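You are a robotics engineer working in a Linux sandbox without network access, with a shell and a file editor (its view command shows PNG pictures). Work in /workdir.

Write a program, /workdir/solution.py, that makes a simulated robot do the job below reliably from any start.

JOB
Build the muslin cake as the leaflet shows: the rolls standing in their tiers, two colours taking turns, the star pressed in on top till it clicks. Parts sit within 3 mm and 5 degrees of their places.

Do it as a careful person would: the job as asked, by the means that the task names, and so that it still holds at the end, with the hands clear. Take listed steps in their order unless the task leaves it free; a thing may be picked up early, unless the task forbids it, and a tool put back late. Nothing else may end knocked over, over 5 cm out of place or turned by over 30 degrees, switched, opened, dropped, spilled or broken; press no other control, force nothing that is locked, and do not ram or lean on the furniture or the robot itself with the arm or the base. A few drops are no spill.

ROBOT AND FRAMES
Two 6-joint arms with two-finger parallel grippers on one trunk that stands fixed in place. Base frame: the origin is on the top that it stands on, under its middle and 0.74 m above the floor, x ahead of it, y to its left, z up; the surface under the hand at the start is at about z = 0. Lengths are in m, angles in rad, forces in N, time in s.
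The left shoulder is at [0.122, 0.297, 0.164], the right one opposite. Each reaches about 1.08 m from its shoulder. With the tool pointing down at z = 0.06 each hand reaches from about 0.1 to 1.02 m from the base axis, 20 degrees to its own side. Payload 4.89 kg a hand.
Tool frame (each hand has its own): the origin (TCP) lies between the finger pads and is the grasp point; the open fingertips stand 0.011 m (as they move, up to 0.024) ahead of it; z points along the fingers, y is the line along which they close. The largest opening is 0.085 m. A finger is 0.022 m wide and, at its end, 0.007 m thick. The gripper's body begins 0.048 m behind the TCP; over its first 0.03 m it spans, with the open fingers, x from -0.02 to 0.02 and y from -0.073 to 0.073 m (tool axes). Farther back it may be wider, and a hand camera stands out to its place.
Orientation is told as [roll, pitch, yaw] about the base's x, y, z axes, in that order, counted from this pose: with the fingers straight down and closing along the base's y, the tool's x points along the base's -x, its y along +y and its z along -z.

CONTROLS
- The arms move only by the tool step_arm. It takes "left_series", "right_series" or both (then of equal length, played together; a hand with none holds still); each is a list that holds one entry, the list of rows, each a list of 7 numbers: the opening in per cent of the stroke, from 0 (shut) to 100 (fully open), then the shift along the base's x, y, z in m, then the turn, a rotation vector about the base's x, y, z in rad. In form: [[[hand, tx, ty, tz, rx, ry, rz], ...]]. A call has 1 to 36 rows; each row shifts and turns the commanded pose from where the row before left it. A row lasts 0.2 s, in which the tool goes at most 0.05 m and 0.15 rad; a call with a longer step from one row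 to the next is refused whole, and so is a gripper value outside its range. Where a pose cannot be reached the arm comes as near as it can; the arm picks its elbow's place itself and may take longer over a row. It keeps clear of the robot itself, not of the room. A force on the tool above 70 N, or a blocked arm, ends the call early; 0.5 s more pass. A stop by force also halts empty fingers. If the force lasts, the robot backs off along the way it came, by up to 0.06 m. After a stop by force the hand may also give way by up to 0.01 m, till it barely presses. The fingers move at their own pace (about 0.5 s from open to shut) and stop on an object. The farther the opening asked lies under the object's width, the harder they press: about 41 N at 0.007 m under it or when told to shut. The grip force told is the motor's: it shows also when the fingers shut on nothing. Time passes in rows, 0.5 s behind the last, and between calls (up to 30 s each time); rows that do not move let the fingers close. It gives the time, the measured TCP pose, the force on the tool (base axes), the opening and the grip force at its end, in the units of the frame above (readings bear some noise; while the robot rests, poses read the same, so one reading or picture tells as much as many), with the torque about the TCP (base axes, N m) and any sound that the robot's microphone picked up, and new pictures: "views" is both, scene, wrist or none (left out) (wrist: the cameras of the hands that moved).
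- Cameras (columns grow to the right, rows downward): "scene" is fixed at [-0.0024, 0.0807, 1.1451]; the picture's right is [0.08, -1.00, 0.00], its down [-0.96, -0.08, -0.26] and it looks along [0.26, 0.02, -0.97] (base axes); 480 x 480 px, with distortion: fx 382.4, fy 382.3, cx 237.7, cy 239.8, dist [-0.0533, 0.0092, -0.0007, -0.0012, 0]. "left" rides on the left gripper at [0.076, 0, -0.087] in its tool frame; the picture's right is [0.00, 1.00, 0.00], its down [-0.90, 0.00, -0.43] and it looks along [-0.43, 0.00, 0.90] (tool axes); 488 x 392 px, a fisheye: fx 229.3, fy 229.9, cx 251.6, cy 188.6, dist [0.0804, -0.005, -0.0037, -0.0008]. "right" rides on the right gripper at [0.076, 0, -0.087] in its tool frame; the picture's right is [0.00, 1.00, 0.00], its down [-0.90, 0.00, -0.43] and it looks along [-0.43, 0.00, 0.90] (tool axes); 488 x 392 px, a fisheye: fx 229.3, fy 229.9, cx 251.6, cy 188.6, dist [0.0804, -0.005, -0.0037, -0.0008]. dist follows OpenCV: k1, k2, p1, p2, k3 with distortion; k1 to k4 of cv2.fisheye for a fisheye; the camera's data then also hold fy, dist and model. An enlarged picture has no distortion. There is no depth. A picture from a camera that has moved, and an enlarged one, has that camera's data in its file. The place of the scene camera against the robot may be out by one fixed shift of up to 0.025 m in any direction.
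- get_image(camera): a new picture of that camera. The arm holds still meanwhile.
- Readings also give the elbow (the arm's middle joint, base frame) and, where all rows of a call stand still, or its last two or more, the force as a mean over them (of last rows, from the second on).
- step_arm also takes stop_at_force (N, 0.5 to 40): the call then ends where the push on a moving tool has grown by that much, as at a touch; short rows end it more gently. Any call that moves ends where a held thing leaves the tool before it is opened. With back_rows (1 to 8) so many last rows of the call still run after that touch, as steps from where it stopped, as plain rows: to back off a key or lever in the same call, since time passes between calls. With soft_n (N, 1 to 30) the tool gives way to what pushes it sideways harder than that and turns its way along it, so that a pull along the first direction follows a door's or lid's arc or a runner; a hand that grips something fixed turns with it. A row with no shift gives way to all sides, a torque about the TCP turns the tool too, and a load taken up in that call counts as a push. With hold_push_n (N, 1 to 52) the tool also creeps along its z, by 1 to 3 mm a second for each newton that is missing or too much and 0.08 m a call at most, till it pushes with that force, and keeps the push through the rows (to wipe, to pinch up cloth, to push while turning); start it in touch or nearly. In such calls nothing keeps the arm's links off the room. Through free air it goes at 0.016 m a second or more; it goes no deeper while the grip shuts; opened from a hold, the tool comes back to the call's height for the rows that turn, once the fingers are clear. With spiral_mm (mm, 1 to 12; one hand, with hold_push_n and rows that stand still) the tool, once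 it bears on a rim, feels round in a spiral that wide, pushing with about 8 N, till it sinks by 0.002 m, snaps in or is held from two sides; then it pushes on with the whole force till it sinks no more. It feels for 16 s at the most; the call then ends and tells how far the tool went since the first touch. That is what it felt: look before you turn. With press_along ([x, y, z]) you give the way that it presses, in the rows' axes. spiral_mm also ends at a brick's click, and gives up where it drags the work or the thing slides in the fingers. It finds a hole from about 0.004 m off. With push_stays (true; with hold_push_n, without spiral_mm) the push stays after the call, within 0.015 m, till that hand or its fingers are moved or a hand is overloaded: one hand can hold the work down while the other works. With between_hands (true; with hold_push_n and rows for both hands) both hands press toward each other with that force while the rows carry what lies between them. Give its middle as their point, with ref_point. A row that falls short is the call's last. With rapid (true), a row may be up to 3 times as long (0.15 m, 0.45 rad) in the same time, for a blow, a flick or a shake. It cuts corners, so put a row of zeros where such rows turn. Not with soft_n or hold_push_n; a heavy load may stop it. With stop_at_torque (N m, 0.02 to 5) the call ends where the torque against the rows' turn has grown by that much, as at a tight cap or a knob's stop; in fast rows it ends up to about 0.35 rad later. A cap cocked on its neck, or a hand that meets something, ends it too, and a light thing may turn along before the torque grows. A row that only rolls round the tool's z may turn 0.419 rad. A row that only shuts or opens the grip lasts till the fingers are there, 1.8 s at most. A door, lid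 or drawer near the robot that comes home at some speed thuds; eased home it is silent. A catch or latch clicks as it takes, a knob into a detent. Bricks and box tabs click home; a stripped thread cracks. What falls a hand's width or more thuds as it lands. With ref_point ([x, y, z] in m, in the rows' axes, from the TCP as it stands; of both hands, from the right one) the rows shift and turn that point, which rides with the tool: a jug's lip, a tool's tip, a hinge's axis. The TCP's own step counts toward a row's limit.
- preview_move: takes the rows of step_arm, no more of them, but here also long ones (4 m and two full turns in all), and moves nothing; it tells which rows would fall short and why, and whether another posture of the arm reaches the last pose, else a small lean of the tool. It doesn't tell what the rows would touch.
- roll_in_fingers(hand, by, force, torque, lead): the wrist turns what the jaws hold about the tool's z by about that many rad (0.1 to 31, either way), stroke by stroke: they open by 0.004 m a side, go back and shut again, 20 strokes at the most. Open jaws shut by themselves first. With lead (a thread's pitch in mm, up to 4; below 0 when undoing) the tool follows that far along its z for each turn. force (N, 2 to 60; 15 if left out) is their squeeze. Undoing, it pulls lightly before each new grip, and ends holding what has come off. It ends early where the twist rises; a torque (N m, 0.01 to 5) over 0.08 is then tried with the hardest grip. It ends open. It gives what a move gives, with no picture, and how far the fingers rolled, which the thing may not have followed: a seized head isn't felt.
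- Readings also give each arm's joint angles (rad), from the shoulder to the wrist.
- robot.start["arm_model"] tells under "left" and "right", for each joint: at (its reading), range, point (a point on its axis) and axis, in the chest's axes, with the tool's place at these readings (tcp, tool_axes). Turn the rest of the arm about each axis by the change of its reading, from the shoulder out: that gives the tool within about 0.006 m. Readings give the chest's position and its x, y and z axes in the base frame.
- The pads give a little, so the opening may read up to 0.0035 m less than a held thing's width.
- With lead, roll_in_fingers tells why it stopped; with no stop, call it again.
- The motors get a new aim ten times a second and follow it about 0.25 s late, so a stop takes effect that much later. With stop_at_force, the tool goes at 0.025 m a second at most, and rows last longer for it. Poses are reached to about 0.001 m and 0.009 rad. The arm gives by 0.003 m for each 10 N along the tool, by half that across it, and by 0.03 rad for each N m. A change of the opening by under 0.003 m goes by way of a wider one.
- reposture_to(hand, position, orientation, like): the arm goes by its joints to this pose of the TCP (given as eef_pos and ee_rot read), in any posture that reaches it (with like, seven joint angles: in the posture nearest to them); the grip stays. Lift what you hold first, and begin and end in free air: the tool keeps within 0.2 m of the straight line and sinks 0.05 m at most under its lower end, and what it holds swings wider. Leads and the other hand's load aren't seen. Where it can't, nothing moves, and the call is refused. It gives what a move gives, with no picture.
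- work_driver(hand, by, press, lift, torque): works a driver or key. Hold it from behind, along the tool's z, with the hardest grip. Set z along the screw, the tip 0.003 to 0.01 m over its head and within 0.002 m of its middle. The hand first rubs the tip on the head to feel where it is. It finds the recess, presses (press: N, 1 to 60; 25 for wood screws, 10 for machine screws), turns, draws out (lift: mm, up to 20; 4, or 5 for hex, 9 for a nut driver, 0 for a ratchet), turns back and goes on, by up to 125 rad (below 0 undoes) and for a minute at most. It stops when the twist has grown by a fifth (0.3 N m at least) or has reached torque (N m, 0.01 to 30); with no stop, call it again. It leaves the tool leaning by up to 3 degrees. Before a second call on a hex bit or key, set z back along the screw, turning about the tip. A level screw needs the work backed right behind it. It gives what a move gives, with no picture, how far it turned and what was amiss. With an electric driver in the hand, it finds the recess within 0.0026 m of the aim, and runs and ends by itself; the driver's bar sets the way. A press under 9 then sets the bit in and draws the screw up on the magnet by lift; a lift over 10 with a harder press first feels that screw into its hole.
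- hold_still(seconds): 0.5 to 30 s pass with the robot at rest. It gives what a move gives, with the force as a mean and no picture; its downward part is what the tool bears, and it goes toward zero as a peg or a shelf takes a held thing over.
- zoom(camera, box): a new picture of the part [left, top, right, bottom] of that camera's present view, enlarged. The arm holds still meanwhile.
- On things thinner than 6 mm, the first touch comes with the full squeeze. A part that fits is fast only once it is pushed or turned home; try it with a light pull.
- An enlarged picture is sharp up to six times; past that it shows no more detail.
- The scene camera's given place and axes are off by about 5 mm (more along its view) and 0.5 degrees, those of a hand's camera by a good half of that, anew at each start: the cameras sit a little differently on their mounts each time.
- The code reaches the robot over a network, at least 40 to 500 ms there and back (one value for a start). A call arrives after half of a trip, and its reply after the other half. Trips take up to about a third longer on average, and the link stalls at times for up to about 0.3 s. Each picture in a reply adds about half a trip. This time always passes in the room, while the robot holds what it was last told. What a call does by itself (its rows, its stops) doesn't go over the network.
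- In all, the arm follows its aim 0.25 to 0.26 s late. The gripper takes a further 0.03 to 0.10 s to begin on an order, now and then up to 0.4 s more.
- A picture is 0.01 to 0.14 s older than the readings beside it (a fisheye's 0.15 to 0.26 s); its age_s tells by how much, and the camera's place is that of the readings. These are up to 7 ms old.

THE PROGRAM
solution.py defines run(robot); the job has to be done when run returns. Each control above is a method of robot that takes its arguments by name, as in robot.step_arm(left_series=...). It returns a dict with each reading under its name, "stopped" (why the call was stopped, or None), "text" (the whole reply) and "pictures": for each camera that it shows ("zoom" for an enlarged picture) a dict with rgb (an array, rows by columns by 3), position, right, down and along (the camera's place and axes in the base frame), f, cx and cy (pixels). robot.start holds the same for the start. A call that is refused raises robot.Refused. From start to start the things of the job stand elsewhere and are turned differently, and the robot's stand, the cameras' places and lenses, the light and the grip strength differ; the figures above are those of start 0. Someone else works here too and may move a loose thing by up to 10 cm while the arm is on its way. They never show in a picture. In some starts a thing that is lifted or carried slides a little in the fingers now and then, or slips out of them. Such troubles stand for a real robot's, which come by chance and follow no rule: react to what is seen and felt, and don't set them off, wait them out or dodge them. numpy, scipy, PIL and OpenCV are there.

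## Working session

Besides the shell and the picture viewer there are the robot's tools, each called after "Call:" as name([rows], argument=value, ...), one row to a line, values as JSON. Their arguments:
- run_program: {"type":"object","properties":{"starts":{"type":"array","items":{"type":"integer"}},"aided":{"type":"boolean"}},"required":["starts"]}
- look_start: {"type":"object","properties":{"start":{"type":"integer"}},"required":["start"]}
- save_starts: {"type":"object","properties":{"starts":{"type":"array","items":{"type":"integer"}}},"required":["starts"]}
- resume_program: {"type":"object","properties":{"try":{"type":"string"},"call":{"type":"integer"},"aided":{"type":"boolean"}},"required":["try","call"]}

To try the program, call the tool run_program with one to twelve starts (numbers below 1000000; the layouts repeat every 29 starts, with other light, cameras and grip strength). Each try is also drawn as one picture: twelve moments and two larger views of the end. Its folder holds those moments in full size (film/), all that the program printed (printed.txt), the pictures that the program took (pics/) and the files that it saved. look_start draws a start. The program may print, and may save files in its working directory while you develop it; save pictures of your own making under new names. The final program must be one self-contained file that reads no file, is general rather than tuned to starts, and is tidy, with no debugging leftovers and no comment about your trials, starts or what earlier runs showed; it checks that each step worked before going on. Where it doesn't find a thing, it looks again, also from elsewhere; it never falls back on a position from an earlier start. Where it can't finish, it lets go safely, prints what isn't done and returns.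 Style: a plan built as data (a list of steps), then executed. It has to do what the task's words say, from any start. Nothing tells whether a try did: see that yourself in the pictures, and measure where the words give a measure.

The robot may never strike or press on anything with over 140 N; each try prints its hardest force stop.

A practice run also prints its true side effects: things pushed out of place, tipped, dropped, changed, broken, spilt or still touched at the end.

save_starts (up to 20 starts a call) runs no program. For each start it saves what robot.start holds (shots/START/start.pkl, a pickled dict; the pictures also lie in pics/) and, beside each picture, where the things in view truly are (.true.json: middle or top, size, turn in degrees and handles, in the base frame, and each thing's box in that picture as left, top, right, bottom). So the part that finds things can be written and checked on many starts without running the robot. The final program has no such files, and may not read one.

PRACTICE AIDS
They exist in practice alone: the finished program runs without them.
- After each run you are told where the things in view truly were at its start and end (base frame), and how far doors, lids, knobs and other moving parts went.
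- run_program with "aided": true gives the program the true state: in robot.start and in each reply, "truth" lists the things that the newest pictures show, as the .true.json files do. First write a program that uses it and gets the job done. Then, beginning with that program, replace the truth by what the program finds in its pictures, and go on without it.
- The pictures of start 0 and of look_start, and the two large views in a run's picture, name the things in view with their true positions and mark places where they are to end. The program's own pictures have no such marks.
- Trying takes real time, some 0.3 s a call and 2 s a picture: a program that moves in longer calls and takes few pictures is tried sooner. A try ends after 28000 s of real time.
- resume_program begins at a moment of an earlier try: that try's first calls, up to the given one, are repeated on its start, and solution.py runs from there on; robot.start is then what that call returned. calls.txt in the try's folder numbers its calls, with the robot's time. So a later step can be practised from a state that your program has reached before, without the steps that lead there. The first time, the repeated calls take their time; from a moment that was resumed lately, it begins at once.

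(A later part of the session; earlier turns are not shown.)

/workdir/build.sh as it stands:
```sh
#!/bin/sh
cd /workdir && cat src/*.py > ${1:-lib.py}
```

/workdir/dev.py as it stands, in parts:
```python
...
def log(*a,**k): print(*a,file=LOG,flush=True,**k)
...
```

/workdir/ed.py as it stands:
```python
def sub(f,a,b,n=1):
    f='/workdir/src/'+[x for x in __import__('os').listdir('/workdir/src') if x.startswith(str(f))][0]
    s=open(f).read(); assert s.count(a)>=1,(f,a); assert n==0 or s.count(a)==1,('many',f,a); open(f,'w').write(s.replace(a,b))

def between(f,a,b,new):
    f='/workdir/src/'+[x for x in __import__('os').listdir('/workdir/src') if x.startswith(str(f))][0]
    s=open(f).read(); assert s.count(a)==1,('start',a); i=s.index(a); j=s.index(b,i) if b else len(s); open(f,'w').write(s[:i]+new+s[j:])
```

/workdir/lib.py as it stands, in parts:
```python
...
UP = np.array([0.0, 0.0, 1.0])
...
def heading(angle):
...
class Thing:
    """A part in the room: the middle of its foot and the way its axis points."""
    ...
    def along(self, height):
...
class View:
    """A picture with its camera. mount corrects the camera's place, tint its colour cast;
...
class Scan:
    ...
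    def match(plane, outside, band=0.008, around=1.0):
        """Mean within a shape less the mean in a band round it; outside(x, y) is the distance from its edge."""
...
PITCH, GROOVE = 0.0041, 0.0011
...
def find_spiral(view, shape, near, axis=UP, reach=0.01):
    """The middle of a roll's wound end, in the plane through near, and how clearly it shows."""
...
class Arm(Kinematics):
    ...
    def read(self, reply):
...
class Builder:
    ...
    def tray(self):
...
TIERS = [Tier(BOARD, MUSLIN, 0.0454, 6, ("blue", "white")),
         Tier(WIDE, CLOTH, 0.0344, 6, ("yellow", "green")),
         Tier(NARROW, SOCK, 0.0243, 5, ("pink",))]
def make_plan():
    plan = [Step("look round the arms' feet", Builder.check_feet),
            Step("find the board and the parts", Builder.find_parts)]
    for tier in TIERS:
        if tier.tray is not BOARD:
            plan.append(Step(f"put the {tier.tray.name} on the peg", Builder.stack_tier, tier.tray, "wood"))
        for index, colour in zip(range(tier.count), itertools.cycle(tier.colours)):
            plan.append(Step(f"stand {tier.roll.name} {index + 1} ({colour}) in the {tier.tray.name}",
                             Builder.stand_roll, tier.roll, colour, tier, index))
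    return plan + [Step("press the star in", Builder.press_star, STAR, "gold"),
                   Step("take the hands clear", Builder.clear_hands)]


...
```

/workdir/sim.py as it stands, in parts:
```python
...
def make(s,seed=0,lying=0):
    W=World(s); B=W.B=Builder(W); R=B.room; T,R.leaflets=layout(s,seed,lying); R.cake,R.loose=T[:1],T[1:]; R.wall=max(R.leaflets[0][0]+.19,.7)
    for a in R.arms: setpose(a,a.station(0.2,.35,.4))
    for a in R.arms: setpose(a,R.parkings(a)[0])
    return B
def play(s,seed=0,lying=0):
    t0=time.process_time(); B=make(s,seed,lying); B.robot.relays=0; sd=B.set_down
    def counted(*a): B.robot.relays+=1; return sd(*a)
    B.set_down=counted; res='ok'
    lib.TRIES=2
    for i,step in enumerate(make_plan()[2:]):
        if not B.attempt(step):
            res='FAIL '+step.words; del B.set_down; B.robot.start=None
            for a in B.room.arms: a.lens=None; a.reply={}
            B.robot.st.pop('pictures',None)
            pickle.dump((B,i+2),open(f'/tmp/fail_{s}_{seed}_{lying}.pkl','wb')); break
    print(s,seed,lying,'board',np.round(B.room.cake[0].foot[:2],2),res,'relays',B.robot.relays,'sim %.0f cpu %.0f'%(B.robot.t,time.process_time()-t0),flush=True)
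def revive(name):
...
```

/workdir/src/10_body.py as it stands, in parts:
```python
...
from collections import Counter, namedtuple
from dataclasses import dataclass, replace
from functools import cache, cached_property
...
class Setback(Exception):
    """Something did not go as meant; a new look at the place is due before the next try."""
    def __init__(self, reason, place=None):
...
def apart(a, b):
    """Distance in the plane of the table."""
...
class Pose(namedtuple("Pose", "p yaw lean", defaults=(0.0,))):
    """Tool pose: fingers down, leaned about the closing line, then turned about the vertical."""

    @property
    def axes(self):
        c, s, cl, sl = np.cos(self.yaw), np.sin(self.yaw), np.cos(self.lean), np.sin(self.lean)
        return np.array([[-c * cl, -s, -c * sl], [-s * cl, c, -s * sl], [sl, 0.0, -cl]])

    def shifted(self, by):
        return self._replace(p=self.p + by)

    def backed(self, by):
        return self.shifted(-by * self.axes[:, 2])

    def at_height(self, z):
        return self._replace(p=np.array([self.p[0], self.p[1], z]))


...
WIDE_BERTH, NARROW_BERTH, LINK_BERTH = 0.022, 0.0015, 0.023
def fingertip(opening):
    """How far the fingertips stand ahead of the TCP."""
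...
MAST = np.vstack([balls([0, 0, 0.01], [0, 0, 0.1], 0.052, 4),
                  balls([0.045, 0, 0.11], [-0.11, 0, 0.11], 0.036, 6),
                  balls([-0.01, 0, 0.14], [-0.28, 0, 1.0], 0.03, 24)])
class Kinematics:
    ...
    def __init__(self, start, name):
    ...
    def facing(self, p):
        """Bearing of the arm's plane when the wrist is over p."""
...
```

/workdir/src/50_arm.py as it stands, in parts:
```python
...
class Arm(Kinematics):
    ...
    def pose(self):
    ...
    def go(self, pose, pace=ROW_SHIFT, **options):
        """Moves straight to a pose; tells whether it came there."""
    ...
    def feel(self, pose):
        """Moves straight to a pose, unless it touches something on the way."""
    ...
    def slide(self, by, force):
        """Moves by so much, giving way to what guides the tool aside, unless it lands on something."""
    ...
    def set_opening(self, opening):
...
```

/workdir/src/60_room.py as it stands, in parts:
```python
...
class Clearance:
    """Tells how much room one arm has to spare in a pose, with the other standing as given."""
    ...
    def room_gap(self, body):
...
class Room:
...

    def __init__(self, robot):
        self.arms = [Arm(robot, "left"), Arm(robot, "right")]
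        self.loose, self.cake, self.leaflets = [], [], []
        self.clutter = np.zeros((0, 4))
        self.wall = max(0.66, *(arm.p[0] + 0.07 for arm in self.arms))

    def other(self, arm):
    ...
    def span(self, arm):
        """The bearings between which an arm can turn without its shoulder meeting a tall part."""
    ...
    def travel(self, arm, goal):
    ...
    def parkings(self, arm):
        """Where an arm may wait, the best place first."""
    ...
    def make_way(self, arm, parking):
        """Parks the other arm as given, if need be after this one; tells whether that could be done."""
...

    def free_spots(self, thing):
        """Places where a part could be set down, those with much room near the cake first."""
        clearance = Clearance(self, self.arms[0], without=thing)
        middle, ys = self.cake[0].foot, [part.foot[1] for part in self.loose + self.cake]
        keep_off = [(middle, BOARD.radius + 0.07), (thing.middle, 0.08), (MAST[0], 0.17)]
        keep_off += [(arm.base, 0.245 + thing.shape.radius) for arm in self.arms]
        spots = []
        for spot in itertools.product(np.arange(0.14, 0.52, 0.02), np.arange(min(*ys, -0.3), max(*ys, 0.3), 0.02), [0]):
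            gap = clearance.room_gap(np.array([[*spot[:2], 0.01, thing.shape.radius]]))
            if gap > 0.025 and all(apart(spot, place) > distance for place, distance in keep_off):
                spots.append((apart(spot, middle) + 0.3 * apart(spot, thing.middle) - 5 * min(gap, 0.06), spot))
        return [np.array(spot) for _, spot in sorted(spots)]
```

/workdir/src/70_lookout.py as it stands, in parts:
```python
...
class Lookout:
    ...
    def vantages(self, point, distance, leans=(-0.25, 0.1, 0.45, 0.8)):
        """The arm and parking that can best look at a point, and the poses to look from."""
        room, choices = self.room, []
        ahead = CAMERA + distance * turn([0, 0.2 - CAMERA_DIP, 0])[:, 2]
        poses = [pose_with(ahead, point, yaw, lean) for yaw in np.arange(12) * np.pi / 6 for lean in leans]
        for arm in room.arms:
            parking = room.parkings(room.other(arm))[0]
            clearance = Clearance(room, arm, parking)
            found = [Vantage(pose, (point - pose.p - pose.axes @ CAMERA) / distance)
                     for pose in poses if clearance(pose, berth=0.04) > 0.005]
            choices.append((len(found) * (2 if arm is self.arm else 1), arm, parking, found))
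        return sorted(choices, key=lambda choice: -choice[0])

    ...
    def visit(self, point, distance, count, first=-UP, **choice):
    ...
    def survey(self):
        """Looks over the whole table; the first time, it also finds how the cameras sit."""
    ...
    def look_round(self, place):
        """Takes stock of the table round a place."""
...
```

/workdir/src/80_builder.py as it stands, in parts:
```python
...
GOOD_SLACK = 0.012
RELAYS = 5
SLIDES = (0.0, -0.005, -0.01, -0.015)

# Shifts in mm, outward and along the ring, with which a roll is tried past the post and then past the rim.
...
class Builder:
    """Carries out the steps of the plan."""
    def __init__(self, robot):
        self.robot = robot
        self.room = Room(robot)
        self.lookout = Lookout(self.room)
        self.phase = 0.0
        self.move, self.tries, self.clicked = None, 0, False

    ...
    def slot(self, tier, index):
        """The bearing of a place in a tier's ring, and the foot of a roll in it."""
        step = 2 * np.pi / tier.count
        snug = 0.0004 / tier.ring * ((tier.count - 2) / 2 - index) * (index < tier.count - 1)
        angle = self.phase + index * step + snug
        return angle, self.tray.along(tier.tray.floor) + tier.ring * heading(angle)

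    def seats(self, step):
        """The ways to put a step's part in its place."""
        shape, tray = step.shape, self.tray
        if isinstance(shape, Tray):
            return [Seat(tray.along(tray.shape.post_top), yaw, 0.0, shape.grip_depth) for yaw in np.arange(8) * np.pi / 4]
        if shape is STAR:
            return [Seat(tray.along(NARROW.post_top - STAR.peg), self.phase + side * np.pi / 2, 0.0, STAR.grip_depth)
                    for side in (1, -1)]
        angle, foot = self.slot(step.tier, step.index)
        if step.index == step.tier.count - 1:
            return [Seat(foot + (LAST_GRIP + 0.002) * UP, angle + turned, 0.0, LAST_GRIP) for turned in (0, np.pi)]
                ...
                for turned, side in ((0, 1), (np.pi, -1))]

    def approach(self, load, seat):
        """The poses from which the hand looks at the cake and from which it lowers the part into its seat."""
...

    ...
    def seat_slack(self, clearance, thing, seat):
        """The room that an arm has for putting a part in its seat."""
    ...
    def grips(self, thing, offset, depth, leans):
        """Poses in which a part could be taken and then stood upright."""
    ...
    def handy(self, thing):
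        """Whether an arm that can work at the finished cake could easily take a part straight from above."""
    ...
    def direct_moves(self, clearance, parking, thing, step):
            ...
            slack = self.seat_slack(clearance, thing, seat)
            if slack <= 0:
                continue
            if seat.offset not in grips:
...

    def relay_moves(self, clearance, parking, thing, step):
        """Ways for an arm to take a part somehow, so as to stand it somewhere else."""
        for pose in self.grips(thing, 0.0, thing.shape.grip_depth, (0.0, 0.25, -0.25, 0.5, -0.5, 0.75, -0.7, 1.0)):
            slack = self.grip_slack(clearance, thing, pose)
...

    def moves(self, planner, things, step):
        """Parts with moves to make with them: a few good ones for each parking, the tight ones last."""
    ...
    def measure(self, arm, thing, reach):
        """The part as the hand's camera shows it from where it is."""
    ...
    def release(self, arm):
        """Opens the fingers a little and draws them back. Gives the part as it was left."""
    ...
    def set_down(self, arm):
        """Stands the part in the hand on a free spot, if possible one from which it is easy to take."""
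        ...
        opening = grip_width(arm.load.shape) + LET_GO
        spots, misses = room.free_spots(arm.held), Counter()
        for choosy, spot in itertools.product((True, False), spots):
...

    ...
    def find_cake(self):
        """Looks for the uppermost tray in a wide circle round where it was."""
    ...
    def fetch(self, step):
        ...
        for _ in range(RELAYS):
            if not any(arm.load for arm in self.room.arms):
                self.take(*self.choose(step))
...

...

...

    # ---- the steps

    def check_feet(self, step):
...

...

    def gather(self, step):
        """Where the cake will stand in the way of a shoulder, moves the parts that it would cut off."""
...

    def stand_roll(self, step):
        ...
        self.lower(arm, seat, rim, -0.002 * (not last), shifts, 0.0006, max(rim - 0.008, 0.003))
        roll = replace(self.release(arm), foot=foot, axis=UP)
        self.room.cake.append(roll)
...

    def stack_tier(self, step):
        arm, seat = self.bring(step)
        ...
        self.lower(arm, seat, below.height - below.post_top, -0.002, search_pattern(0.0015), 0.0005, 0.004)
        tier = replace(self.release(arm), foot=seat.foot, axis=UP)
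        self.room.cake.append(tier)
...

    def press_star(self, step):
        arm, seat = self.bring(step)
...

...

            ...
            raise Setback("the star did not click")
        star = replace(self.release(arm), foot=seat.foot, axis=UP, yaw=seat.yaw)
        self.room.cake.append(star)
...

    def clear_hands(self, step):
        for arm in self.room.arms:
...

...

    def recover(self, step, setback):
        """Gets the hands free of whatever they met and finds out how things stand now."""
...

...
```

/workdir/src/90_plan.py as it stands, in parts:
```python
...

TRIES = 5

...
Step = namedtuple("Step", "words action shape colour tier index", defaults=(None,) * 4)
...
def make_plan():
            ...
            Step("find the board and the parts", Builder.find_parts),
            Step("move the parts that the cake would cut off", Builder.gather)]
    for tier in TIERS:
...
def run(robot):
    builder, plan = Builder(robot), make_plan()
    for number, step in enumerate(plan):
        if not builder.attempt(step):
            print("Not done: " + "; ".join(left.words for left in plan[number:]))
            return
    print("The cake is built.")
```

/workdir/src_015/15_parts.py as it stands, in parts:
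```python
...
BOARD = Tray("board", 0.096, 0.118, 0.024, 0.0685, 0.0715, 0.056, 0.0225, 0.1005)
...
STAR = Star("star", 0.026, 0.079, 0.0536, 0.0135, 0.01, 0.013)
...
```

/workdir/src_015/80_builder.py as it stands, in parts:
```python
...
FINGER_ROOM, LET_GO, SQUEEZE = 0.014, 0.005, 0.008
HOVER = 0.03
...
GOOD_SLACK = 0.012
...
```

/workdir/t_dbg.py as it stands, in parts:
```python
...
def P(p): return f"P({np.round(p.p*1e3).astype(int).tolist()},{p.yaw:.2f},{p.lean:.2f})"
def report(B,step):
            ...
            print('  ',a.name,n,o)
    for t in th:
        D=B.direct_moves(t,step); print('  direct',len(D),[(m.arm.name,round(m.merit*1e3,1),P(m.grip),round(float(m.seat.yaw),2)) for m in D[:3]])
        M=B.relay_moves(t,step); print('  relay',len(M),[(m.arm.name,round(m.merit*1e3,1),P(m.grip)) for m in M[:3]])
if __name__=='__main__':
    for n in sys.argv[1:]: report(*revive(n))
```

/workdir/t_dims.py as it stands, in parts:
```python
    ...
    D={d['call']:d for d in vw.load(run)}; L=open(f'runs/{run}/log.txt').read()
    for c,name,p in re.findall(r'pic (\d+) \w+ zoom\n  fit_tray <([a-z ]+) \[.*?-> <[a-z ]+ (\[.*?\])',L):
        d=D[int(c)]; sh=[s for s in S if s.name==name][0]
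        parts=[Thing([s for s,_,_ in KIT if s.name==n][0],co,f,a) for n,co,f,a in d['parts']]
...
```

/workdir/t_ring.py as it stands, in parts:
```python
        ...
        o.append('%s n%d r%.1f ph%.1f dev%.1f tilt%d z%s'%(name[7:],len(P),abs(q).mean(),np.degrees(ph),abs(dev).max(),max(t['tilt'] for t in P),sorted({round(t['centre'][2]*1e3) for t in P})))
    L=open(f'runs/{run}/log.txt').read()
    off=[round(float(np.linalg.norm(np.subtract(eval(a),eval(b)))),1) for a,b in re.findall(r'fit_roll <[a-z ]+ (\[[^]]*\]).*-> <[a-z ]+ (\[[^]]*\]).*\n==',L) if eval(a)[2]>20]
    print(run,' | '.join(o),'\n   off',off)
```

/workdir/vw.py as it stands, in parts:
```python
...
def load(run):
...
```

```bash
cd /workdir && cat > t_ring2.py <<'E'
import vw,sys,re
from lib import *
# ring deviations (radial, tangential mm) measured in the view taken of the cake before the next tier / star
for run in sys.argv[1:]:
    D={d['call']:d for d in vw.load(run)}; L=open(f'runs/{run}/log.txt').read()
    for tier,nxt in zip(TIERS,('put the wide','put the narrow','press the star')):
        if '== '+nxt not in L: continue
        t=L[L.index('== '+nxt):]; t=t[:t.index('\n==')] if '\n==' in t else t
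        m=re.findall(r'pic (\d+) \w+ zoom\n  fit_tray <%s .*?-> <[a-z ]+ (\[.*?\])'%tier.tray.name,t)
        if not m: continue
        d=D[int(m[-1][0])]; c=np.array(eval(m[-1][1]))/1e3; v=View(d['pic'],d['mount'],d['tint'],d['robot']); q=[];S=[]
        for i in range(tier.count):
            a=i*2*np.pi/tier.count; r=Thing(tier.roll,'',c+tier.tray.floor*UP+tier.ring*heading(a),UP)
            p,s=find_spiral(v,tier.roll,r.along(tier.roll.height-GROOVE),UP,.006); q.append(complex(*(p-c)[:2])*np.exp(-1j*a)*1e3-tier.ring*1e3); S.append(s)
        q=np.array(q); ok=np.array(S)>.5
        print(run,tier.roll.name[-6:].ljust(6),'rad',np.round(np.where(ok,q.real,np.nan),1),'tan',np.round(np.where(ok,q.imag,np.nan),1),'dev %.1f'%abs(q-1j*q.imag[ok].mean())[ok].max())
E
./build.sh; python3 t_ring2.py 015_start1 015_start8 015_start16 015_start19 014_start12 014_start2 014_start4
```

```text
015_start1 muslin rad [-0.1 -0.8  nan -0.9 -0.9 -0.7] tan [ 1.1  0.7  nan -1.5 -1.5 -0.5] dev 1.5
015_start1  cloth rad [ 0.1  0.3  0.   0.1 -0.6 -1.1] tan [ 1.4  0.2 -1.2 -2.3 -1.3 -0.7] dev 2.0
015_start1 sock   rad [-1.1 -0.4  0.3 -0.  -1.4] tan [ 1.6  0.4  0.  -0.2 -0.6] dev 1.8
015_start8 muslin rad [-0.8 -0.6  1.  -0.5 -0.2  nan] tan [ 1.6  0.3  0.2 -0.5 -1.3  nan] dev 1.8
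015_start16 muslin rad [-1.   nan -0.2 -0.1 -0.2 -0.7] tan [ 0.2  nan  0.1 -0.9 -1.  -0.4] dev 1.1
015_start16  cloth rad [ 0.5 -0.5 -0.3 -0.8 -0.9 -0.5] tan [ 1.9  0.8 -0.5 -0.3 -0.1 -0.2] dev 1.7
015_start19 muslin rad [-0.5  0.1 -0.9 -0.5 -0.3  nan] tan [ 0.4  0.1 -0.4 -0.7 -0.4  nan] dev 0.9
015_start19  cloth rad [ 0.8 -0.2  0.1 -0.6 -0.6 -1.1] tan [ 1.7 -0.  -1.6 -2.   0.2 -0.1] dev 2.1
015_start19 sock   rad [ 0.   0.4  0.2 -0.6 -0.6] tan [ 1.1  1.7  0.1 -0.9 -1.8] dev 1.9
014_start12 muslin rad [ 1.2  0.3 -1.   0.8  1.1 -1.2] tan [ 1.9 -0.3 -1.  -0.8 -0.3 -0. ] dev 2.3
014_start12  cloth rad [ 0.8  0.9 -0.6  0.3  0.3  1. ] tan [ 2.2  0.4 -1.6  0.5 -1.2  0.1] dev 2.2
014_start12 sock   rad [ 0.4  0.3  1.3  1.2 -0.4] tan [ 0.8  0.8 -0.8 -0.  -0.2] dev 1.6
014_start2 muslin rad [ 1.2  1.  -0.3  0.4  0.6  nan] tan [ 1.   1.3  0.5 -0.1 -0.6  nan] dev 1.3
014_start2  cloth rad [ 1.4  0.6  0.4  0.4  0.7 -0.2] tan [ 1.7  1.6  0.5 -1.1  0.1  0.1] dev 1.9/workdir/t_ring2.py:16: RuntimeWarning: Mean of empty slice.
  print(run,tier.roll.name[-6:].ljust(6),'rad',np.round(np.where(ok,q.real,np.nan),1),'tan',np.round(np.where(ok,q.imag,np.nan),1),'dev %.1f'%abs(q-1j*q.imag[ok].mean())[ok].max())
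numpy/_core/_methods.py:144: RuntimeWarning: invalid value encountered in scalar divide
  ret = ret.dtype.type(ret / rcount)
Traceback (most recent call last):
  File "/workdir/t_ring2.py", line 16, in <module>
    print(run,tier.roll.name[-6:].ljust(6),'rad',np.round(np.where(ok,q.real,np.nan),1),'tan',np.round(np.where(ok,q.imag,np.nan),1),'dev %.1f'%abs(q-1j*q.imag[ok].mean())[ok].max())
                                                                                                                                                ~~~~~~~~~~~~~~~~~~~~~~~~~~~~~~~~~~~^^
ValueError: zero-size array to reduction operation maximum which has no identity
```

```bash
cd /workdir && cat > t_ring3.py <<'E'
import sys,re
from lib import *
A={}
for run in sys.argv[1:]:
    L=open(f'runs/{run}/log.txt').read().split('\n== ')
    for tier in TIERS:
        o=[]
        for t in L:
            m=re.match(r'stand %s (\d)'%tier.roll.name,t)
            f=re.findall(r'fit_roll <[a-z ]+ (\[[^]]*\]).*-> <[a-z ]+ (\[[^]]*\])',t); c=re.findall(r'fit_tray <%s .*?-> <[a-z ]+ (\[.*?\])'%tier.tray.name,t)
            if m and f and c:
                i=int(m[1])-1; q=complex(*np.subtract(eval(f[-1][1]),eval(c[-1]))[:2])*np.exp(-2j*np.pi*i/tier.count)-tier.ring*1e3; o.append(q); A.setdefault((tier.roll.name,i),[]).append(q)
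        if o: print(run,tier.roll.name[-6:].ljust(6),'rad',np.round(np.real(o),1),'tan',np.round(np.imag(o),1))
for k,v in A.items(): print(k,np.round(np.mean(v),1),np.round(np.std(v),1))
E
python3 t_ring3.py 015_start1 015_start8 015_start16 015_start19
```

```text
015_start1 muslin rad [-0.1 -1.5 -0.6 -2.1 -1.8 -0. ] tan [ 0.5  0.4  0.4 -1.  -1.4  0. ]
015_start1  cloth rad [-0.1 -0.1 -0.8 -0.5 -0.4 -0.7] tan [ 1.3  0.5 -0.7 -1.  -0.9 -0.5]
015_start1 sock   rad [-1.5 -0.4  0.1 -0.3 -1.1] tan [ 1.4 -0.  -0.1 -0.4 -0.5]
015_start8 muslin rad [-0.8 -0.8  0.9 -0.1 -0.4 -0.6] tan [ 1.3 -0.   0.2 -0.4 -1.6  0.2]
015_start8  cloth rad [ 0.4 -0.3  0.2 -0.9] tan [ 1.6  0.6 -0.   0. ]
015_start16 muslin rad [-1.2 -0.8 -0.6 -0.3 -0.  -0.5] tan [ 0.9  0.7  0.8  0.  -1.2 -0.5]
015_start16  cloth rad [ 0.2 -0.9 -0.3 -1.  -1.3 -0.6] tan [ 0.6  0.8 -0.7 -0.7 -0.2 -0. ]
015_start16 sock   rad [-1.1 -0.4] tan [1.5 1.6]
015_start19 muslin rad [-0.7 -0.5 -2.1  0.3 -0.5 -0.7] tan [ 0.4  1.3  1.1 -0.1 -0.6 -0.3]
015_start19  cloth rad [-0.4 -0.3  0.1 -0.8 -0.6 -1.2] tan [ 1.4  0.3  0.2 -1.3 -0.3 -0.8]
015_start19 sock   rad [ 0.   0.3 -0.5 -0.8 -0.8] tan [ 1.1  0.9 -0.1 -0.6 -1.4]
('muslin', 0) (-0.7+0.8j) 0.5
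('muslin', 1) (-0.9+0.6j) 0.6
('muslin', 2) (-0.6+0.6j) 1.1
('muslin', 3) (-0.6-0.4j) 1.0
('muslin', 4) (-0.7-1.2j) 0.8
('muslin', 5) (-0.5-0.1j) 0.4
('face cloth', 0) 1.2j 0.5
('face cloth', 1) (-0.4+0.6j) 0.3
('face cloth', 2) (-0.2-0.3j) 0.6
('face cloth', 3) (-0.8-0.7j) 0.5
('face cloth', 4) (-0.8-0.5j) 0.5
('face cloth', 5) (-0.8-0.5j) 0.4
('sock', 0) (-0.9+1.3j) 0.7
('sock', 1) (-0.2+0.8j) 0.7
('sock', 2) (-0.2-0.1j) 0.3
('sock', 3) (-0.6-0.5j) 0.3
('sock', 4) (-1-1j) 0.5
```

```bash
cd /workdir && python3 - <<'E'
from ed import sub,between
sub(80,'snug = 0.0004 / tier.ring','snug = 0.0002 / tier.ring')
sub(80,'RELAYS = 5\n','RELAYS = 5\nIN_PLACE = 0.003\n')
sub(80,'''    @property
    def ring(self):
        """The rolls that stand in the uppermost tray."""
        return self.room.cake[self.room.cake.index(self.tray) + 1:]
''','''    @property
    def holding(self):
        return [arm for arm in self.room.arms if arm.load]
''')
sub(80,'if not any(arm.load for arm in self.room.arms):','if not self.holding:')
sub(80,'''        for arm in room.arms:
            if arm.load:
                self.set_down(arm)
        for thing''','''        for arm in self.holding:
            self.set_down(arm)
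        for thing''')
sub(80,'''    def approach(self, load, seat):''','''    def goal(self, step):
        """The step's part as it is to stand in the cake."""
        foot = self.slot(step.tier, step.index)[1] if step.tier else self.seats(step)[0].foot
        return Thing(step.shape, step.colour, foot, UP, yaw=self.phase + np.pi / 2)

    def approach(self, load, seat):''')
sub(80,'''    # ---- the steps
''','''    def leave(self, arm, step):
        """Lets go of the step's part, and counts it to the cake if it shows in its place."""
        self.release(arm)
        part = self.goal(step)
        found = self.measure(arm, part, 0.006)
        if not found or apart(found.foot, part.foot) > IN_PLACE:
            raise Setback(f"the {part} does not show in its place", part.foot)
        self.room.cake.append(part)

    # ---- the steps
''')
between(80,'        roll = replace(self.release(arm), foot=foot','    def stack_tier','''        self.leave(arm, step)

''')
sub(80,'        angle, foot = self.slot(step.tier, step.index)\n        out,','        angle, _ = self.slot(step.tier, step.index)\n        out,')
between(80,'        tier = replace(self.release(arm), foot=seat.foot','    def press_star','''        self.leave(arm, step)

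''')
between(80,'        star = replace(self.release(arm), foot=seat.foot','    def clear_hands','''        self.clicked = True
        self.leave(arm, step)

''')
sub(80,'self.move, self.tries, self.clicked = None, 0, False','self.move, self.clicked = None, False')
between(80,'    def recover(self, step, setback):',None,'''    def press_home(self, roll):
        """Presses on a roll with the fingertips; tells whether it stands on the floor of its tray."""
        arm, arm.opening = self.move.arm, 0.008
        touch = Pose(roll.top + fingertip(arm.opening) * UP, self.move.seat.yaw)
        self.room.make_way(arm, self.move.parking)
        self.room.travel(arm, touch.shifted(HOVER * UP))
        arm.slide(-(HOVER + 0.003) * UP, 10)
        home = arm.p[2] < touch.p[2] + IN_PLACE
        arm.go(touch.shifted(HOVER * UP), 0.02)
        return home

    def inspect(self, step):
        """Looks from elsewhere whether a part that left the hand over the cake stands in its place after all."""
        room, part, done = self.room, self.goal(step), False
        room.cake.append(part)
        try:
            sights = (self.measure(arm, part, 0.02) for arm in self.lookout.visit(part.top, 0.22, 3))
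            found = next(filter(None, sights), None)
            if found and apart(found.foot, part.foot) < 1.5 * IN_PLACE:
                done = self.press_home(found) if step.tier else (self.clicked or step.shape is not STAR)
            elif found:
                room.loose.append(replace(found, sure=True))
        finally:
            if not done:
                room.cake.remove(part)
        return done

    def recover(self, step, place, tries, counted):
        """Gets the hands free of whatever they met and finds out how things stand now.
        Tells whether the step turns out to be done."""
        room = self.room
        for arm in room.arms:
            if arm.p[2] < 0.3:
                if not arm.load:
                    arm.set_opening(max(arm.opening, arm.width + LET_GO))
                arm.feel(arm.pose.backed(0.06))
        if place is not None and step.shape and apart(place, self.tray.foot) < BOARD.radius + 0.02:
            if self.holding:
                self.find_cake()
            elif self.move and self.move.seat and self.inspect(step):
                return True
        if place is not None:
            self.lookout.look_round(place)
        for arm in self.holding * (tries > 1):
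            self.set_down(arm)
        parts = room.loose + [arm.load for arm in self.holding]
        unknown = step.shape and all(part.kind != (step.shape, step.colour) for part in parts)
        if room.cake and (unknown or len(parts) < counted or tries == TRIES - 2):
            self.lookout.survey()
        return False

    def attempt(self, step):
        """Does a step, with a few more tries if it meets setbacks. Tells whether it is done."""
        place, counted = None, len(self.room.loose)
        for tries in range(TRIES):
            try:
                if not (tries and self.recover(step, place, tries, counted)):
                    step.action(self, step)
                return True
            except (Setback, self.robot.Refused) as trouble:
                print(f"{step.words}: {trouble}")
                place = getattr(trouble, "place", None)
        return False

    def let_go(self):
        """Sets down what is in the hands, if need be straight below, and takes them clear."""
        for arm in self.holding:
            with suppress(Setback, self.robot.Refused):
                self.set_down(arm)
        with suppress(Setback, self.robot.Refused):
            for arm in self.holding:
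                arm.feel(arm.pose.at_height(0.02))
                self.release(arm)
            self.clear_hands()
''')
sub(80,'arm, arm.opening = self.move.arm, 0.008','arm = self.move.arm\n        arm.opening = 0.008')
sub(80,'def clear_hands(self, step):','def clear_hands(self, step=None):')
sub(10,'from dataclasses','from contextlib import suppress\nfrom dataclasses')
sub(90,'''        if not builder.attempt(step):
''','''        if not builder.attempt(step):
            builder.let_go()
''')
sub(90,'TRIES = 5','TRIES = 6')
E
sed -i 's/lib.TRIES=2/lib.TRIES=3/' sim.py; sed -i 's/^Builder.find_cake=.*/&\nBuilder.let_go=lambda self: None/' sim.py
python3 - <<'E'
s=open('/workdir/t_dbg.py').read()
i=s.index('    for t in th:\n        D=')
s=s[:i]+'''    for t in th:
        for pl in (B.direct_moves,B.relay_moves):
            D=[m for _,m in B.moves(pl,[t],step)]; print('  ',pl.__name__,len(D),[(m.arm.name,round(float(m.merit)*1e3,1),P(m.grip),m.seat and round(float(m.seat.yaw),2)) for m in D[:3]])
if __name__=='__main__':
    for n in sys.argv[1:]: report(*revive(n))
'''
open('/workdir/t_dbg.py','w').write(s)
E
./build.sh; export OMP_NUM_THREADS=1; (timeout 570 python3 sim.py 9 4 0 1 2 3 5 6 7 8  > /tmp/a.txt 2>&1 &  timeout 570 python3 sim.py 16 10 11 12 13 14 15 17 18 19 > /tmp/b.txt 2>&1; wait); cat /tmp/a.txt /tmp/b.txt
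```

```text
stand muslin 4 (white) in the board: no white muslin can be brought to the cake
stand muslin 4 (white) in the board: no white muslin can be brought to the cake
stand muslin 4 (white) in the board: no white muslin can be brought to the cake
9 0 0 board [0.33 0.39] FAIL stand muslin 4 (white) in the board relays 20 sim 363 cpu 85
4 0 0 board [ 0.28 -0.05] ok relays 1 sim 491 cpu 13
0 0 0 board [0.19 0.09] ok relays 2 sim 502 cpu 19
1 0 0 board [0.41 0.48] ok relays 3 sim 455 cpu 11
2 0 0 board [ 0.32 -0.03] ok relays 0 sim 424 cpu 10
3 0 0 board [0.32 0.07] ok relays 1 sim 421 cpu 12
5 0 0 board [ 0.17 -0.1 ] ok relays 0 sim 439 cpu 13
6 0 0 board [0.33 0.1 ] ok relays 1 sim 440 cpu 15
7 0 0 board [0.27 0.  ] ok relays 1 sim 521 cpu 20
8 0 0 board [0.25 0.  ] ok relays 1 sim 520 cpu 15
16 0 0 board [ 0.18 -0.19] ok relays 11 sim 615 cpu 42
10 0 0 board [0.23 0.08] ok relays 2 sim 487 cpu 21
11 0 0 board [0.32 0.02] ok relays 0 sim 464 cpu 13
12 0 0 board [ 0.42 -0.07] ok relays 0 sim 485 cpu 11
13 0 0 board [0.26 0.09] ok relays 1 sim 487 cpu 18
14 0 0 board [ 0.27 -0.14] ok relays 4 sim 517 cpu 15
15 0 0 board [ 0.32 -0.03] ok relays 2 sim 494 cpu 19
17 0 0 board [ 0.32 -0.03] ok relays 0 sim 502 cpu 17
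18 0 0 board [0.32 0.61] ok relays 3 sim 469 cpu 11
19 0 0 board [0.32 0.1 ] ok relays 1 sim 494 cpu 16
```

```bash
cd /workdir; python3 t_dbg.py 9_0_0 | cut -c1-330
```

```text
stand muslin 4 (white) in the board cake [0.327 0.387 0.   ] leaf [array([0.5225, 0.387 , 0.3   ])]
  left P([460, 500, 109],0.00,0.00) span [-3.17  3.15] facing 0.53 None
  right P([182, -844, 420],-1.60,0.00) span [-3.14  3.14] facing -1.60 None
  things [([0.603, 0.706], 0.0, True), ([0.46, 0.5], 0.0, True)]
   left 0 [(3.61, 'noIK', 'noIK', 'noIK'), (6.75, 'room 82.2', 'mast 47.1', 'own -9.2')]
   left 1 [(3.61, 'noIK', 'noIK', 'noIK'), (6.75, 'room 82.2', 'mast 47.1', 'own -9.2')]
   left 2 [(3.61, 'noIK', 'noIK', 'noIK'), (6.75, 'room 82.2', 'mast 47.1', 'own -9.2')]
   left 3 [(3.61, 'noIK', 'noIK', 'noIK'), (6.75, 'room 82.2', 'mast 47.1', 'own -9.2')]
   right 0 [(3.61, 'other -50.0', 'other -54.6', 'other -58.2'), (6.75, 'noIK', 'other -64.2', 'other -84.9')]
   right 1 [(3.61, 'other -15.1', 'other -14.7', 'other -41.6'), (6.75, 'noIK', 'other -39.5', 'other -84.9')]
   right 2 [(3.61, 'other 1.5', 'other 5.6', 'other -27.0'), (6.75, 'noIK', 'other -24.6', 'other -73.4')]
   right 3 [(3.61, 'other -26.5', 'other 3.0', 'room 20.5'), (6.75, 'noIK', 'other 3.0', 'other 15.6')]
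   direct_moves 0 []
   relay_moves 16 [('left', 20.0, 'P([603, 706, 73],0.00,0.00)', None), ('left', 20.0, 'P([603, 706, 73],0.79,0.00)', None), ('left', 20.0, 'P([603, 706, 73],4.71,0.00)', None)]
   direct_moves 0 []
   relay_moves 32 [('left', 20.0, 'P([460, 500, 73],1.31,0.00)', None), ('left', 20.0, 'P([460, 500, 73],2.09,0.00)', None), ('left', 20.0, 'P([460, 500, 73],4.45,0.00)', None)]
```

```bash
cd /workdir && python3 - <<'E'
from ed import sub,between
sub(80,'''    def gather(self, step):''','''    def turn_pattern(self, step):
        """Chooses where round the board the rings begin, so that an arm has room for every part."""
        room, slacks = self.room, {}
        for self.phase in np.radians([0, 20, -20, 40, 80, 100, 140, 160, 200, 220, 260, 280]):
            least = GOOD_SLACK
            for later in filter(lambda each: each.shape, self.plan):
                part = self.goal(later)
                clearances = (Clearance(room, arm, parking, grown=True)
                              for arm in room.arms for parking in room.parkings(room.other(arm))[:2])
                least = min(least, max(self.seat_slack(clearance, part, seat)
                                       for clearance in clearances for seat in self.seats(later)))
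                room.cake.append(part)
            del room.cake[1:]
            slacks[self.phase] = least
            if least == GOOD_SLACK:
                break
        self.phase = max(slacks, key=slacks.get)

    def gather(self, step):''')
sub(80,'''    def __init__(self, robot):
        self.robot = robot
''','''    def __init__(self, robot, plan):
        self.robot, self.plan = robot, plan
''')
sub(90,'''            Step("move the parts''','''            Step("choose where the rings begin", Builder.turn_pattern),
            Step("move the parts''')
sub(90,'''    builder, plan = Builder(robot), make_plan()
''','''    plan = make_plan()
    builder = Builder(robot, plan)
''')
E
sed -i 's/Builder(W)/Builder(W,make_plan())/; s/res,.relays./res,"ph %.0f"%np.degrees(B.phase),"relays"/; s/B.robot.start=None/B.robot.start=None; B.plan=None/' sim.py
./build.sh; export OMP_NUM_THREADS=1; (timeout 570 python3 sim.py 9 9,1 9,2 9,3 16 16,1 16,2 16,3 5,1 5,2 5,3 0,1 0,2 0,3 > /tmp/a.txt 2>&1 &  timeout 570 python3 sim.py 1,1 1,2 1,3 18,1 18,2 18,3 14,1 14,2 14,3 10,1 10,2 10,3 13,1 13,2 13,3 > /tmp/b.txt 2>&1; wait); cat /tmp/a.txt /tmp/b.txt
```

```text
9 0 0 board [0.33 0.39] ok ph 20 relays 5 sim 556 cpu 37
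9 1 0 board [0.33 0.46] ok ph -20 relays 6 sim 514 cpu 36
9 2 0 board [0.31 0.4 ] ok ph 200 relays 7 sim 532 cpu 73
9 3 0 board [ 0.31 -0.3 ] ok ph 0 relays 5 sim 510 cpu 26
16 0 0 board [ 0.18 -0.19] ok ph -20 relays 11 sim 614 cpu 57
16 1 0 board [ 0.16 -0.11] ok ph 0 relays 1 sim 482 cpu 19
16 2 0 board [ 0.2  -0.14] ok ph 0 relays 1 sim 479 cpu 19
stand muslin 2 (white) in the board: no white muslin can be brought to the cake
stand muslin 2 (white) in the board: no white muslin can be brought to the cake
stand muslin 2 (white) in the board: no white muslin can be brought to the cake
16 3 0 board [0.21 0.28] FAIL stand muslin 2 (white) in the board ph 0 relays 25 sim 387 cpu 112
5 1 0 board [ 0.18 -0.01] ok ph 0 relays 1 sim 474 cpu 18
5 2 0 board [ 0.2  -0.16] ok ph 0 relays 4 sim 493 cpu 18
5 3 0 board [0.19 0.07] ok ph 0 relays 0 sim 466 cpu 16
0 1 0 board [0.21 0.11] ok ph 0 relays 1 sim 441 cpu 12
0 2 0 board [0.19 0.13] ok ph 0 relays 1 sim 442 cpu 11
0 3 0 board [ 0.2 -0.1] ok ph 0 relays 1 sim 471 cpu 14
1 1 0 board [0.43 0.45] ok ph 0 relays 3 sim 465 cpu 13
1 2 0 board [0.44 0.49] ok ph 0 relays 2 sim 476 cpu 11
1 3 0 board [ 0.4  -0.42] ok ph 0 relays 4 sim 501 cpu 13
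18 1 0 board [0.34 0.69] ok ph 0 relays 2 sim 457 cpu 12
18 2 0 board [0.35 0.63] ok ph 0 relays 3 sim 477 cpu 11
18 3 0 board [ 0.35 -0.66] ok ph 0 relays 2 sim 426 cpu 10
14 1 0 board [ 0.28 -0.21] ok ph 0 relays 2 sim 510 cpu 15
14 2 0 board [ 0.25 -0.15] ok ph 0 relays 2 sim 473 cpu 13
14 3 0 board [0.3  0.09] ok ph 0 relays 2 sim 505 cpu 18
10 1 0 board [0.25 0.08] ok ph 0 relays 2 sim 466 cpu 20
10 2 0 board [0.24 0.11] ok ph 0 relays 4 sim 493 cpu 27
10 3 0 board [ 0.23 -0.17] ok ph 0 relays 3 sim 481 cpu 23
13 1 0 board [0.23 0.02] ok ph 0 relays 2 sim 468 cpu 17
stand muslin 3 (blue) in the board: there is no free spot for the blue muslin
stand muslin 3 (blue) in the board: there is no free spot for the blue muslin
stand muslin 3 (blue) in the board: there is no free spot for the blue muslin
13 2 0 board [0.27 0.13] FAIL stand muslin 3 (blue) in the board ph 0 relays 3 sim 77 cpu 214
13 3 0 board [ 0.26 -0.08] ok ph 0 relays 0 sim 474 cpu 16
```

```bash
cd /workdir && python3 t_dbg.py 16_3_0 13_2_0 | cut -c1-300
```

```text
stand muslin 2 (white) in the board cake [0.206 0.279 0.   ] leaf [array([0.57529159, 0.27916588, 0.3       ])]
  left P([140, 120, 109],0.00,0.00) span [-3.15  0.44] facing -0.86 None
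  right P([181, -844, 420],-1.60,0.00) span [-3.14  3.14] facing -1.60 None
  things [([0.295, -0.227], 0.0, True), ([0.409, -0.031], 0.0, True), ([0.14, 0.12], 0.0, True)]
   left 0 [(1.52, 'span 0.45', 'own 20.2', 'own -11.2'), (4.66, 'room 82.2', 'own 20.2', 'own -11.2')]
   left 1 [(1.52, 'span 0.45', 'own 20.2', 'own -11.2'), (4.66, 'room 82.2', 'own 20.2', 'own -11.2')]
   left 2 [(1.52, 'span 0.45', 'own 20.2', 'own -11.2'), (4.66, 'room 82.2', 'own 20.2', 'own -11.2')]
   left 3 [(1.52, 'span 0.45', 'own 20.2', 'own -11.2'), (4.66, 'room 82.2', 'own 20.2', 'own -11.2')]
   right 0 [(1.52, 'other -4.0', 'other 18.7', 'other -0.8'), (4.66, 'other 20.4', 'other 18.7', 'other -0.8')]
   right 1 [(1.52, 'other -53.5', 'other -20.9', 'other -0.8'), (4.66, 'other 18.1', 'other -20.9', 'other -0.8')]
   right 2 [(1.52, 'other -41.5', 'other -12.9', 'other -0.8'), (4.66, 'other 5.2', 'other -12.9', 'other -0.8')]
   right 3 [(1.52, 'other -23.3', 'other 2.8', 'other -0.8'), (4.66, 'other -3.0', 'other 2.8', 'other -0.8')]
   direct_moves 0 []
   relay_moves 32 [('left', 20.0, 'P([295, -227, 73],0.00,0.00)', None), ('left', 20.0, 'P([295, -227, 73],1.83,0.00)', None), ('left', 20.0, 'P([295, -227, 73],2.88,0.00)', None)]
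   direct_moves 0 []
   relay_moves 32 [('left', 20.0, 'P([409, -31, 73],0.00,0.00)', None), ('left', 20.0, 'P([409, -31, 73],0.79,0.00)', None), ('left', 20.0, 'P([409, -31, 73],1.57,0.00)', None)]
   direct_moves 0 []
   relay_moves 32 [('left', 20.0, 'P([140, 120, 73],0.00,0.00)', None), ('left', 20.0, 'P([140, 120, 73],0.79,0.00)', None), ('left', 20.0, 'P([140, 120, 73],1.57,0.00)', None)]
stand muslin 3 (blue) in the board cake [0.265 0.127 0.   ] leaf [array([0.54055164, 0.12710667, 0.3       ])]
  left P([291, 496, 246],-2.88,-0.50) span [0.67 3.15] facing 0.68 blue muslin
  right P([182, -844, 420],-1.60,0.00) span [-3.14  3.14] facing -1.60 None
  things [([0.559, 0.512], 0.0, True)]
   left 0 [(2.57, 'noIK', 'noIK', 'noIK'), (5.71, 'span -0.58', 'span -0.50', 'span -0.50')]
   left 1 [(2.57, 'noIK', 'noIK', 'noIK'), (5.71, 'span -0.58', 'span -0.50', 'span -0.50')]
   left 2 [(2.57, 'noIK', 'noIK', 'noIK'), (5.71, 'span -0.58', 'span -0.50', 'span -0.50')]
   left 3 [(2.57, 'noIK', 'noIK', 'noIK'), (5.71, 'span -0.58', 'span -0.50', 'span -0.50')]
   right 0 [(2.57, 'other 65.7', 'room 64.0', 'room 20.5'), (5.71, 'room 82.2', 'room 64.0', 'room 20.5')]
   right 1 [(2.57, 'other 23.0', 'other 36.0', 'room 20.5'), (5.71, 'room 82.2', 'other 36.0', 'room 20.5')]
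   right 2 [(2.57, 'other 5.9', 'other 23.3', 'other 15.6'), (5.71, 'other 71.4', 'other -38.5', 'other -25.7')]
   right 3 [(2.57, 'other 13.5', 'other 29.4', 'other 12.6'), (5.71, 'other 76.6', 'other -33.5', 'other -32.7')]
   direct_moves 0 []
   relay_moves 20 [('left', 14.0, 'P([558, 517, 71],1.83,0.50)', None), ('left', 14.0, 'P([555, 515, 71],2.62,0.50)', None), ('left', 14.0, 'P([555, 516, 71],5.50,-0.50)', None)]
```

```bash
cd /workdir && python3 - <<'E'
from ed import sub,between
sub(80,'''            if slack <= 0:
                continue''','''            if slack < -GIVES[1]:
                continue''')
sub(80,'''        """Ways for an arm to take a part somehow, so as to stand it somewhere else."""
''','''        """Ways for an arm to take a part somehow, so as to stand it on a handier spot."""
        spots = self.room.free_spots(clearance.arm, thing)[:40:2]
        if not any(self.handy(replace(thing, foot=spot, axis=UP)) for spot in spots):
            return
''')
sub(80,'room.free_spots(arm.held), Counter()','room.free_spots(arm, arm.held), Counter()')
between(60,'    def free_spots(self, thing):',None,'''    def free_spots(self, arm, thing):
        """Places where an arm could set a part down, those with much room near the cake first."""
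        clearance = Clearance(self, arm, without=thing)
        middle, ys = self.cake[0].foot, [part.foot[1] for part in self.loose + self.cake]
        keep_off = [(middle, BOARD.radius + 0.07), (thing.middle, 0.08), (MAST[0], 0.17)]
        keep_off += [(each.base, 0.245 + thing.shape.radius) for each in self.arms]
        spots = []
        for spot in itertools.product(np.arange(0.14, 0.52, 0.02), np.arange(min(*ys, -0.3), max(*ys, 0.3), 0.02), [0]):
            if (all(apart(spot, place) > distance for place, distance in keep_off) and apart(spot, arm.base) < 0.85
                    and clearance.span[0] < arm.facing(spot) < clearance.span[1]):
                gap = clearance.room_gap(np.array([[*spot[:2], 0.01, thing.shape.radius]]))
                cost = apart(spot, middle) + 0.3 * apart(spot, thing.middle) - 5 * min(gap, 0.06)
                spots += [(cost, spot)] * bool(gap > 0.025)
        return [np.array(spot) for _, spot in sorted(spots)]
''')
E
./build.sh; export OMP_NUM_THREADS=1; (timeout 570 python3 sim.py 16,3 16 9 2,1,2 3,1,2 4,1,2 6,1,2 7,1,2 8,1,2 11,1,2 > /tmp/a.txt 2>&1 &  timeout 570 python3 sim.py 13,2 12,1,2 15,1,2 17,1,2 19,1,2 0,4,2 1,4,2 5,4,2 10,4,2 14,4,2 18,4,2 > /tmp/b.txt 2>&1; wait); cat /tmp/a.txt /tmp/b.txt
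```

```text
stand muslin 3 (blue) in the board: no blue muslin can be brought to the cake
stand muslin 3 (blue) in the board: no blue muslin can be brought to the cake
stand muslin 3 (blue) in the board: no blue muslin can be brought to the cake
16 3 0 board [0.21 0.28] FAIL stand muslin 3 (blue) in the board ph 0 relays 25 sim 422 cpu 125
16 0 0 board [ 0.18 -0.19] ok ph -20 relays 11 sim 614 cpu 63
9 0 0 board [0.33 0.39] ok ph 20 relays 5 sim 556 cpu 32
2 1 2 board [ 0.3  -0.01] ok ph 0 relays 3 sim 493 cpu 19
3 1 2 board [0.31 0.01] ok ph 0 relays 3 sim 500 cpu 18
4 1 2 board [ 0.3  -0.01] ok ph 0 relays 3 sim 522 cpu 20
6 1 2 board [0.35 0.01] ok ph 0 relays 3 sim 498 cpu 17
7 1 2 board [ 0.27 -0.  ] ok ph 0 relays 3 sim 520 cpu 16
8 1 2 board [0.27 0.03] ok ph 0 relays 3 sim 487 cpu 14
11 1 2 board [ 0.3  -0.05] ok ph 0 relays 5 sim 558 cpu 27
13 2 0 board [0.27 0.13] ok ph 0 relays 4 sim 515 cpu 28
12 1 2 board [0.4 0. ] ok ph 0 relays 2 sim 563 cpu 18
15 1 2 board [ 0.33 -0.01] ok ph 0 relays 3 sim 514 cpu 21
17 1 2 board [ 0.34 -0.1 ] ok ph 0 relays 3 sim 478 cpu 14
19 1 2 board [0.35 0.15] ok ph 0 relays 3 sim 512 cpu 20
0 4 2 board [0.17 0.12] ok ph 0 relays 4 sim 544 cpu 21
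1 4 2 board [0.42 0.46] ok ph 0 relays 4 sim 480 cpu 13
5 4 2 board [ 0.2  -0.16] ok ph 0 relays 6 sim 572 cpu 30
10 4 2 board [0.23 0.15] ok ph 0 relays 5 sim 479 cpu 19
14 4 2 board [ 0.27 -0.13] ok ph 0 relays 5 sim 560 cpu 19
stand face cloth 5 (yellow) in the wide tier: no yellow face cloth is in sight and reach
stand face cloth 5 (yellow) in the wide tier: no yellow face cloth is in sight and reach
stand face cloth 5 (yellow) in the wide tier: no yellow face cloth is in sight and reach
18 4 2 board [0.31 0.7 ] FAIL stand face cloth 5 (yellow) in the wide tier ph 0 relays 1 sim 259 cpu 8
```

```bash
cd /workdir && python3 t_dbg.py 18_4_2 | cut -c1-300; cat > t_ly.py <<'E'
from t_dbg import *
B,step=revive(sys.argv[1]); R=B.room
for t in [t for t in R.loose if t.kind==(step.shape,step.colour)]:
  print(t.middle,t.axis)
  for a in R.arms:
    cl=Clearance(R,a,R.parkings(R.other(a))[0],t)
    for g in B.grips(t,0.,.022,(0.,))[::2]:
        print(a.name,P(g),[parts(cl,g.backed(k),.047,NARROW_BERTH) for k in (0,.03,.065)])
E
python3 t_ly.py 18_4_2
```

```text
stand face cloth 5 (yellow) in the wide tier cake [0.307 0.705 0.1  ] leaf [array([0.55365363, 0.70493007, 0.3       ])]
  left P([270, 703, 335],-2.68,0.00) span [-3.14  3.14] facing 1.32 None
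  right P([182, -844, 420],-1.60,0.00) span [-3.14  3.14] facing -1.60 None
  things [([0.486, 0.77], 0.0, False)]
   left 0 [(4.65, 'room 68.4', 'room 46.0', 'room 16.9'), (7.79, 'room 68.4', 'room 46.0', 'room 16.9')]
   left 1 [(4.65, 'room 68.4', 'room 46.0', 'room 16.9'), (7.79, 'room 68.4', 'room 46.0', 'room 16.9')]
   left 2 [(4.65, 'room 68.4', 'room 46.0', 'room 16.9'), (7.79, 'room 68.4', 'room 46.0', 'room 16.9')]
   left 3 [(4.65, 'room 68.4', 'room 46.0', 'room 16.9'), (7.79, 'room 68.4', 'room 46.0', 'room 16.9')]
   right 0 [(4.65, 'noIK', 'noIK', 'noIK'), (7.79, 'noIK', 'noIK', 'noIK')]
   right 1 [(4.65, 'noIK', 'noIK', 'noIK'), (7.79, 'noIK', 'noIK', 'noIK')]
   right 2 [(4.65, 'noIK', 'noIK', 'noIK'), (7.79, 'noIK', 'noIK', 'noIK')]
   right 3 [(4.65, 'noIK', 'noIK', 'noIK'), (7.79, 'noIK', 'noIK', 'noIK')]
   direct_moves 0 []
   relay_moves 0 []
[0.48615363 0.76993007 0.0165    ] [0.93749154 0.34800806 0.        ]
left P([513, 780, 25],0.36,1.00) ['links -133.2', 'links -133.6', 'links -129.2']
left P([511, 779, 27],0.36,0.80) ['links -84.0', 'links -91.0', 'links -91.9']
left P([509, 778, 29],-2.79,-0.55) ['room -56.5', 'room -56.4', 'room -56.4']
left P([511, 779, 27],-2.79,-0.75) ['room -76.0', 'room -81.7', 'room -88.2']
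left P([460, 760, 25],-2.79,1.00) ['links -67.0', 'links -67.0', 'links -67.0']
left P([461, 761, 27],-2.79,0.80) ['links -67.0', 'links -67.0', 'links -59.8']
left P([463, 761, 29],0.36,-0.55) ['links -35.5', 'links -35.8', 'room -25.5']
left P([462, 761, 27],0.36,-0.75) ['links -67.0', 'links -65.7', 'links -50.9']
right P([513, 780, 25],0.36,1.00) ['noIK', 'noIK', 'noIK']
right P([511, 779, 27],0.36,0.80) ['noIK', 'noIK', 'noIK']
right P([509, 778, 29],-2.79,-0.55) ['noIK', 'noIK', 'noIK']
right P([511, 779, 27],-2.79,-0.75) ['noIK', 'noIK', 'noIK']
right P([460, 760, 25],-2.79,1.00) ['noIK', 'noIK', 'noIK']
right P([461, 761, 27],-2.79,0.80) ['noIK', 'noIK', 'noIK']
right P([463, 761, 29],0.36,-0.55) ['noIK', 'noIK', 'noIK']
right P([462, 761, 27],0.36,-0.75) ['noIK', 'noIK', 'noIK']
```

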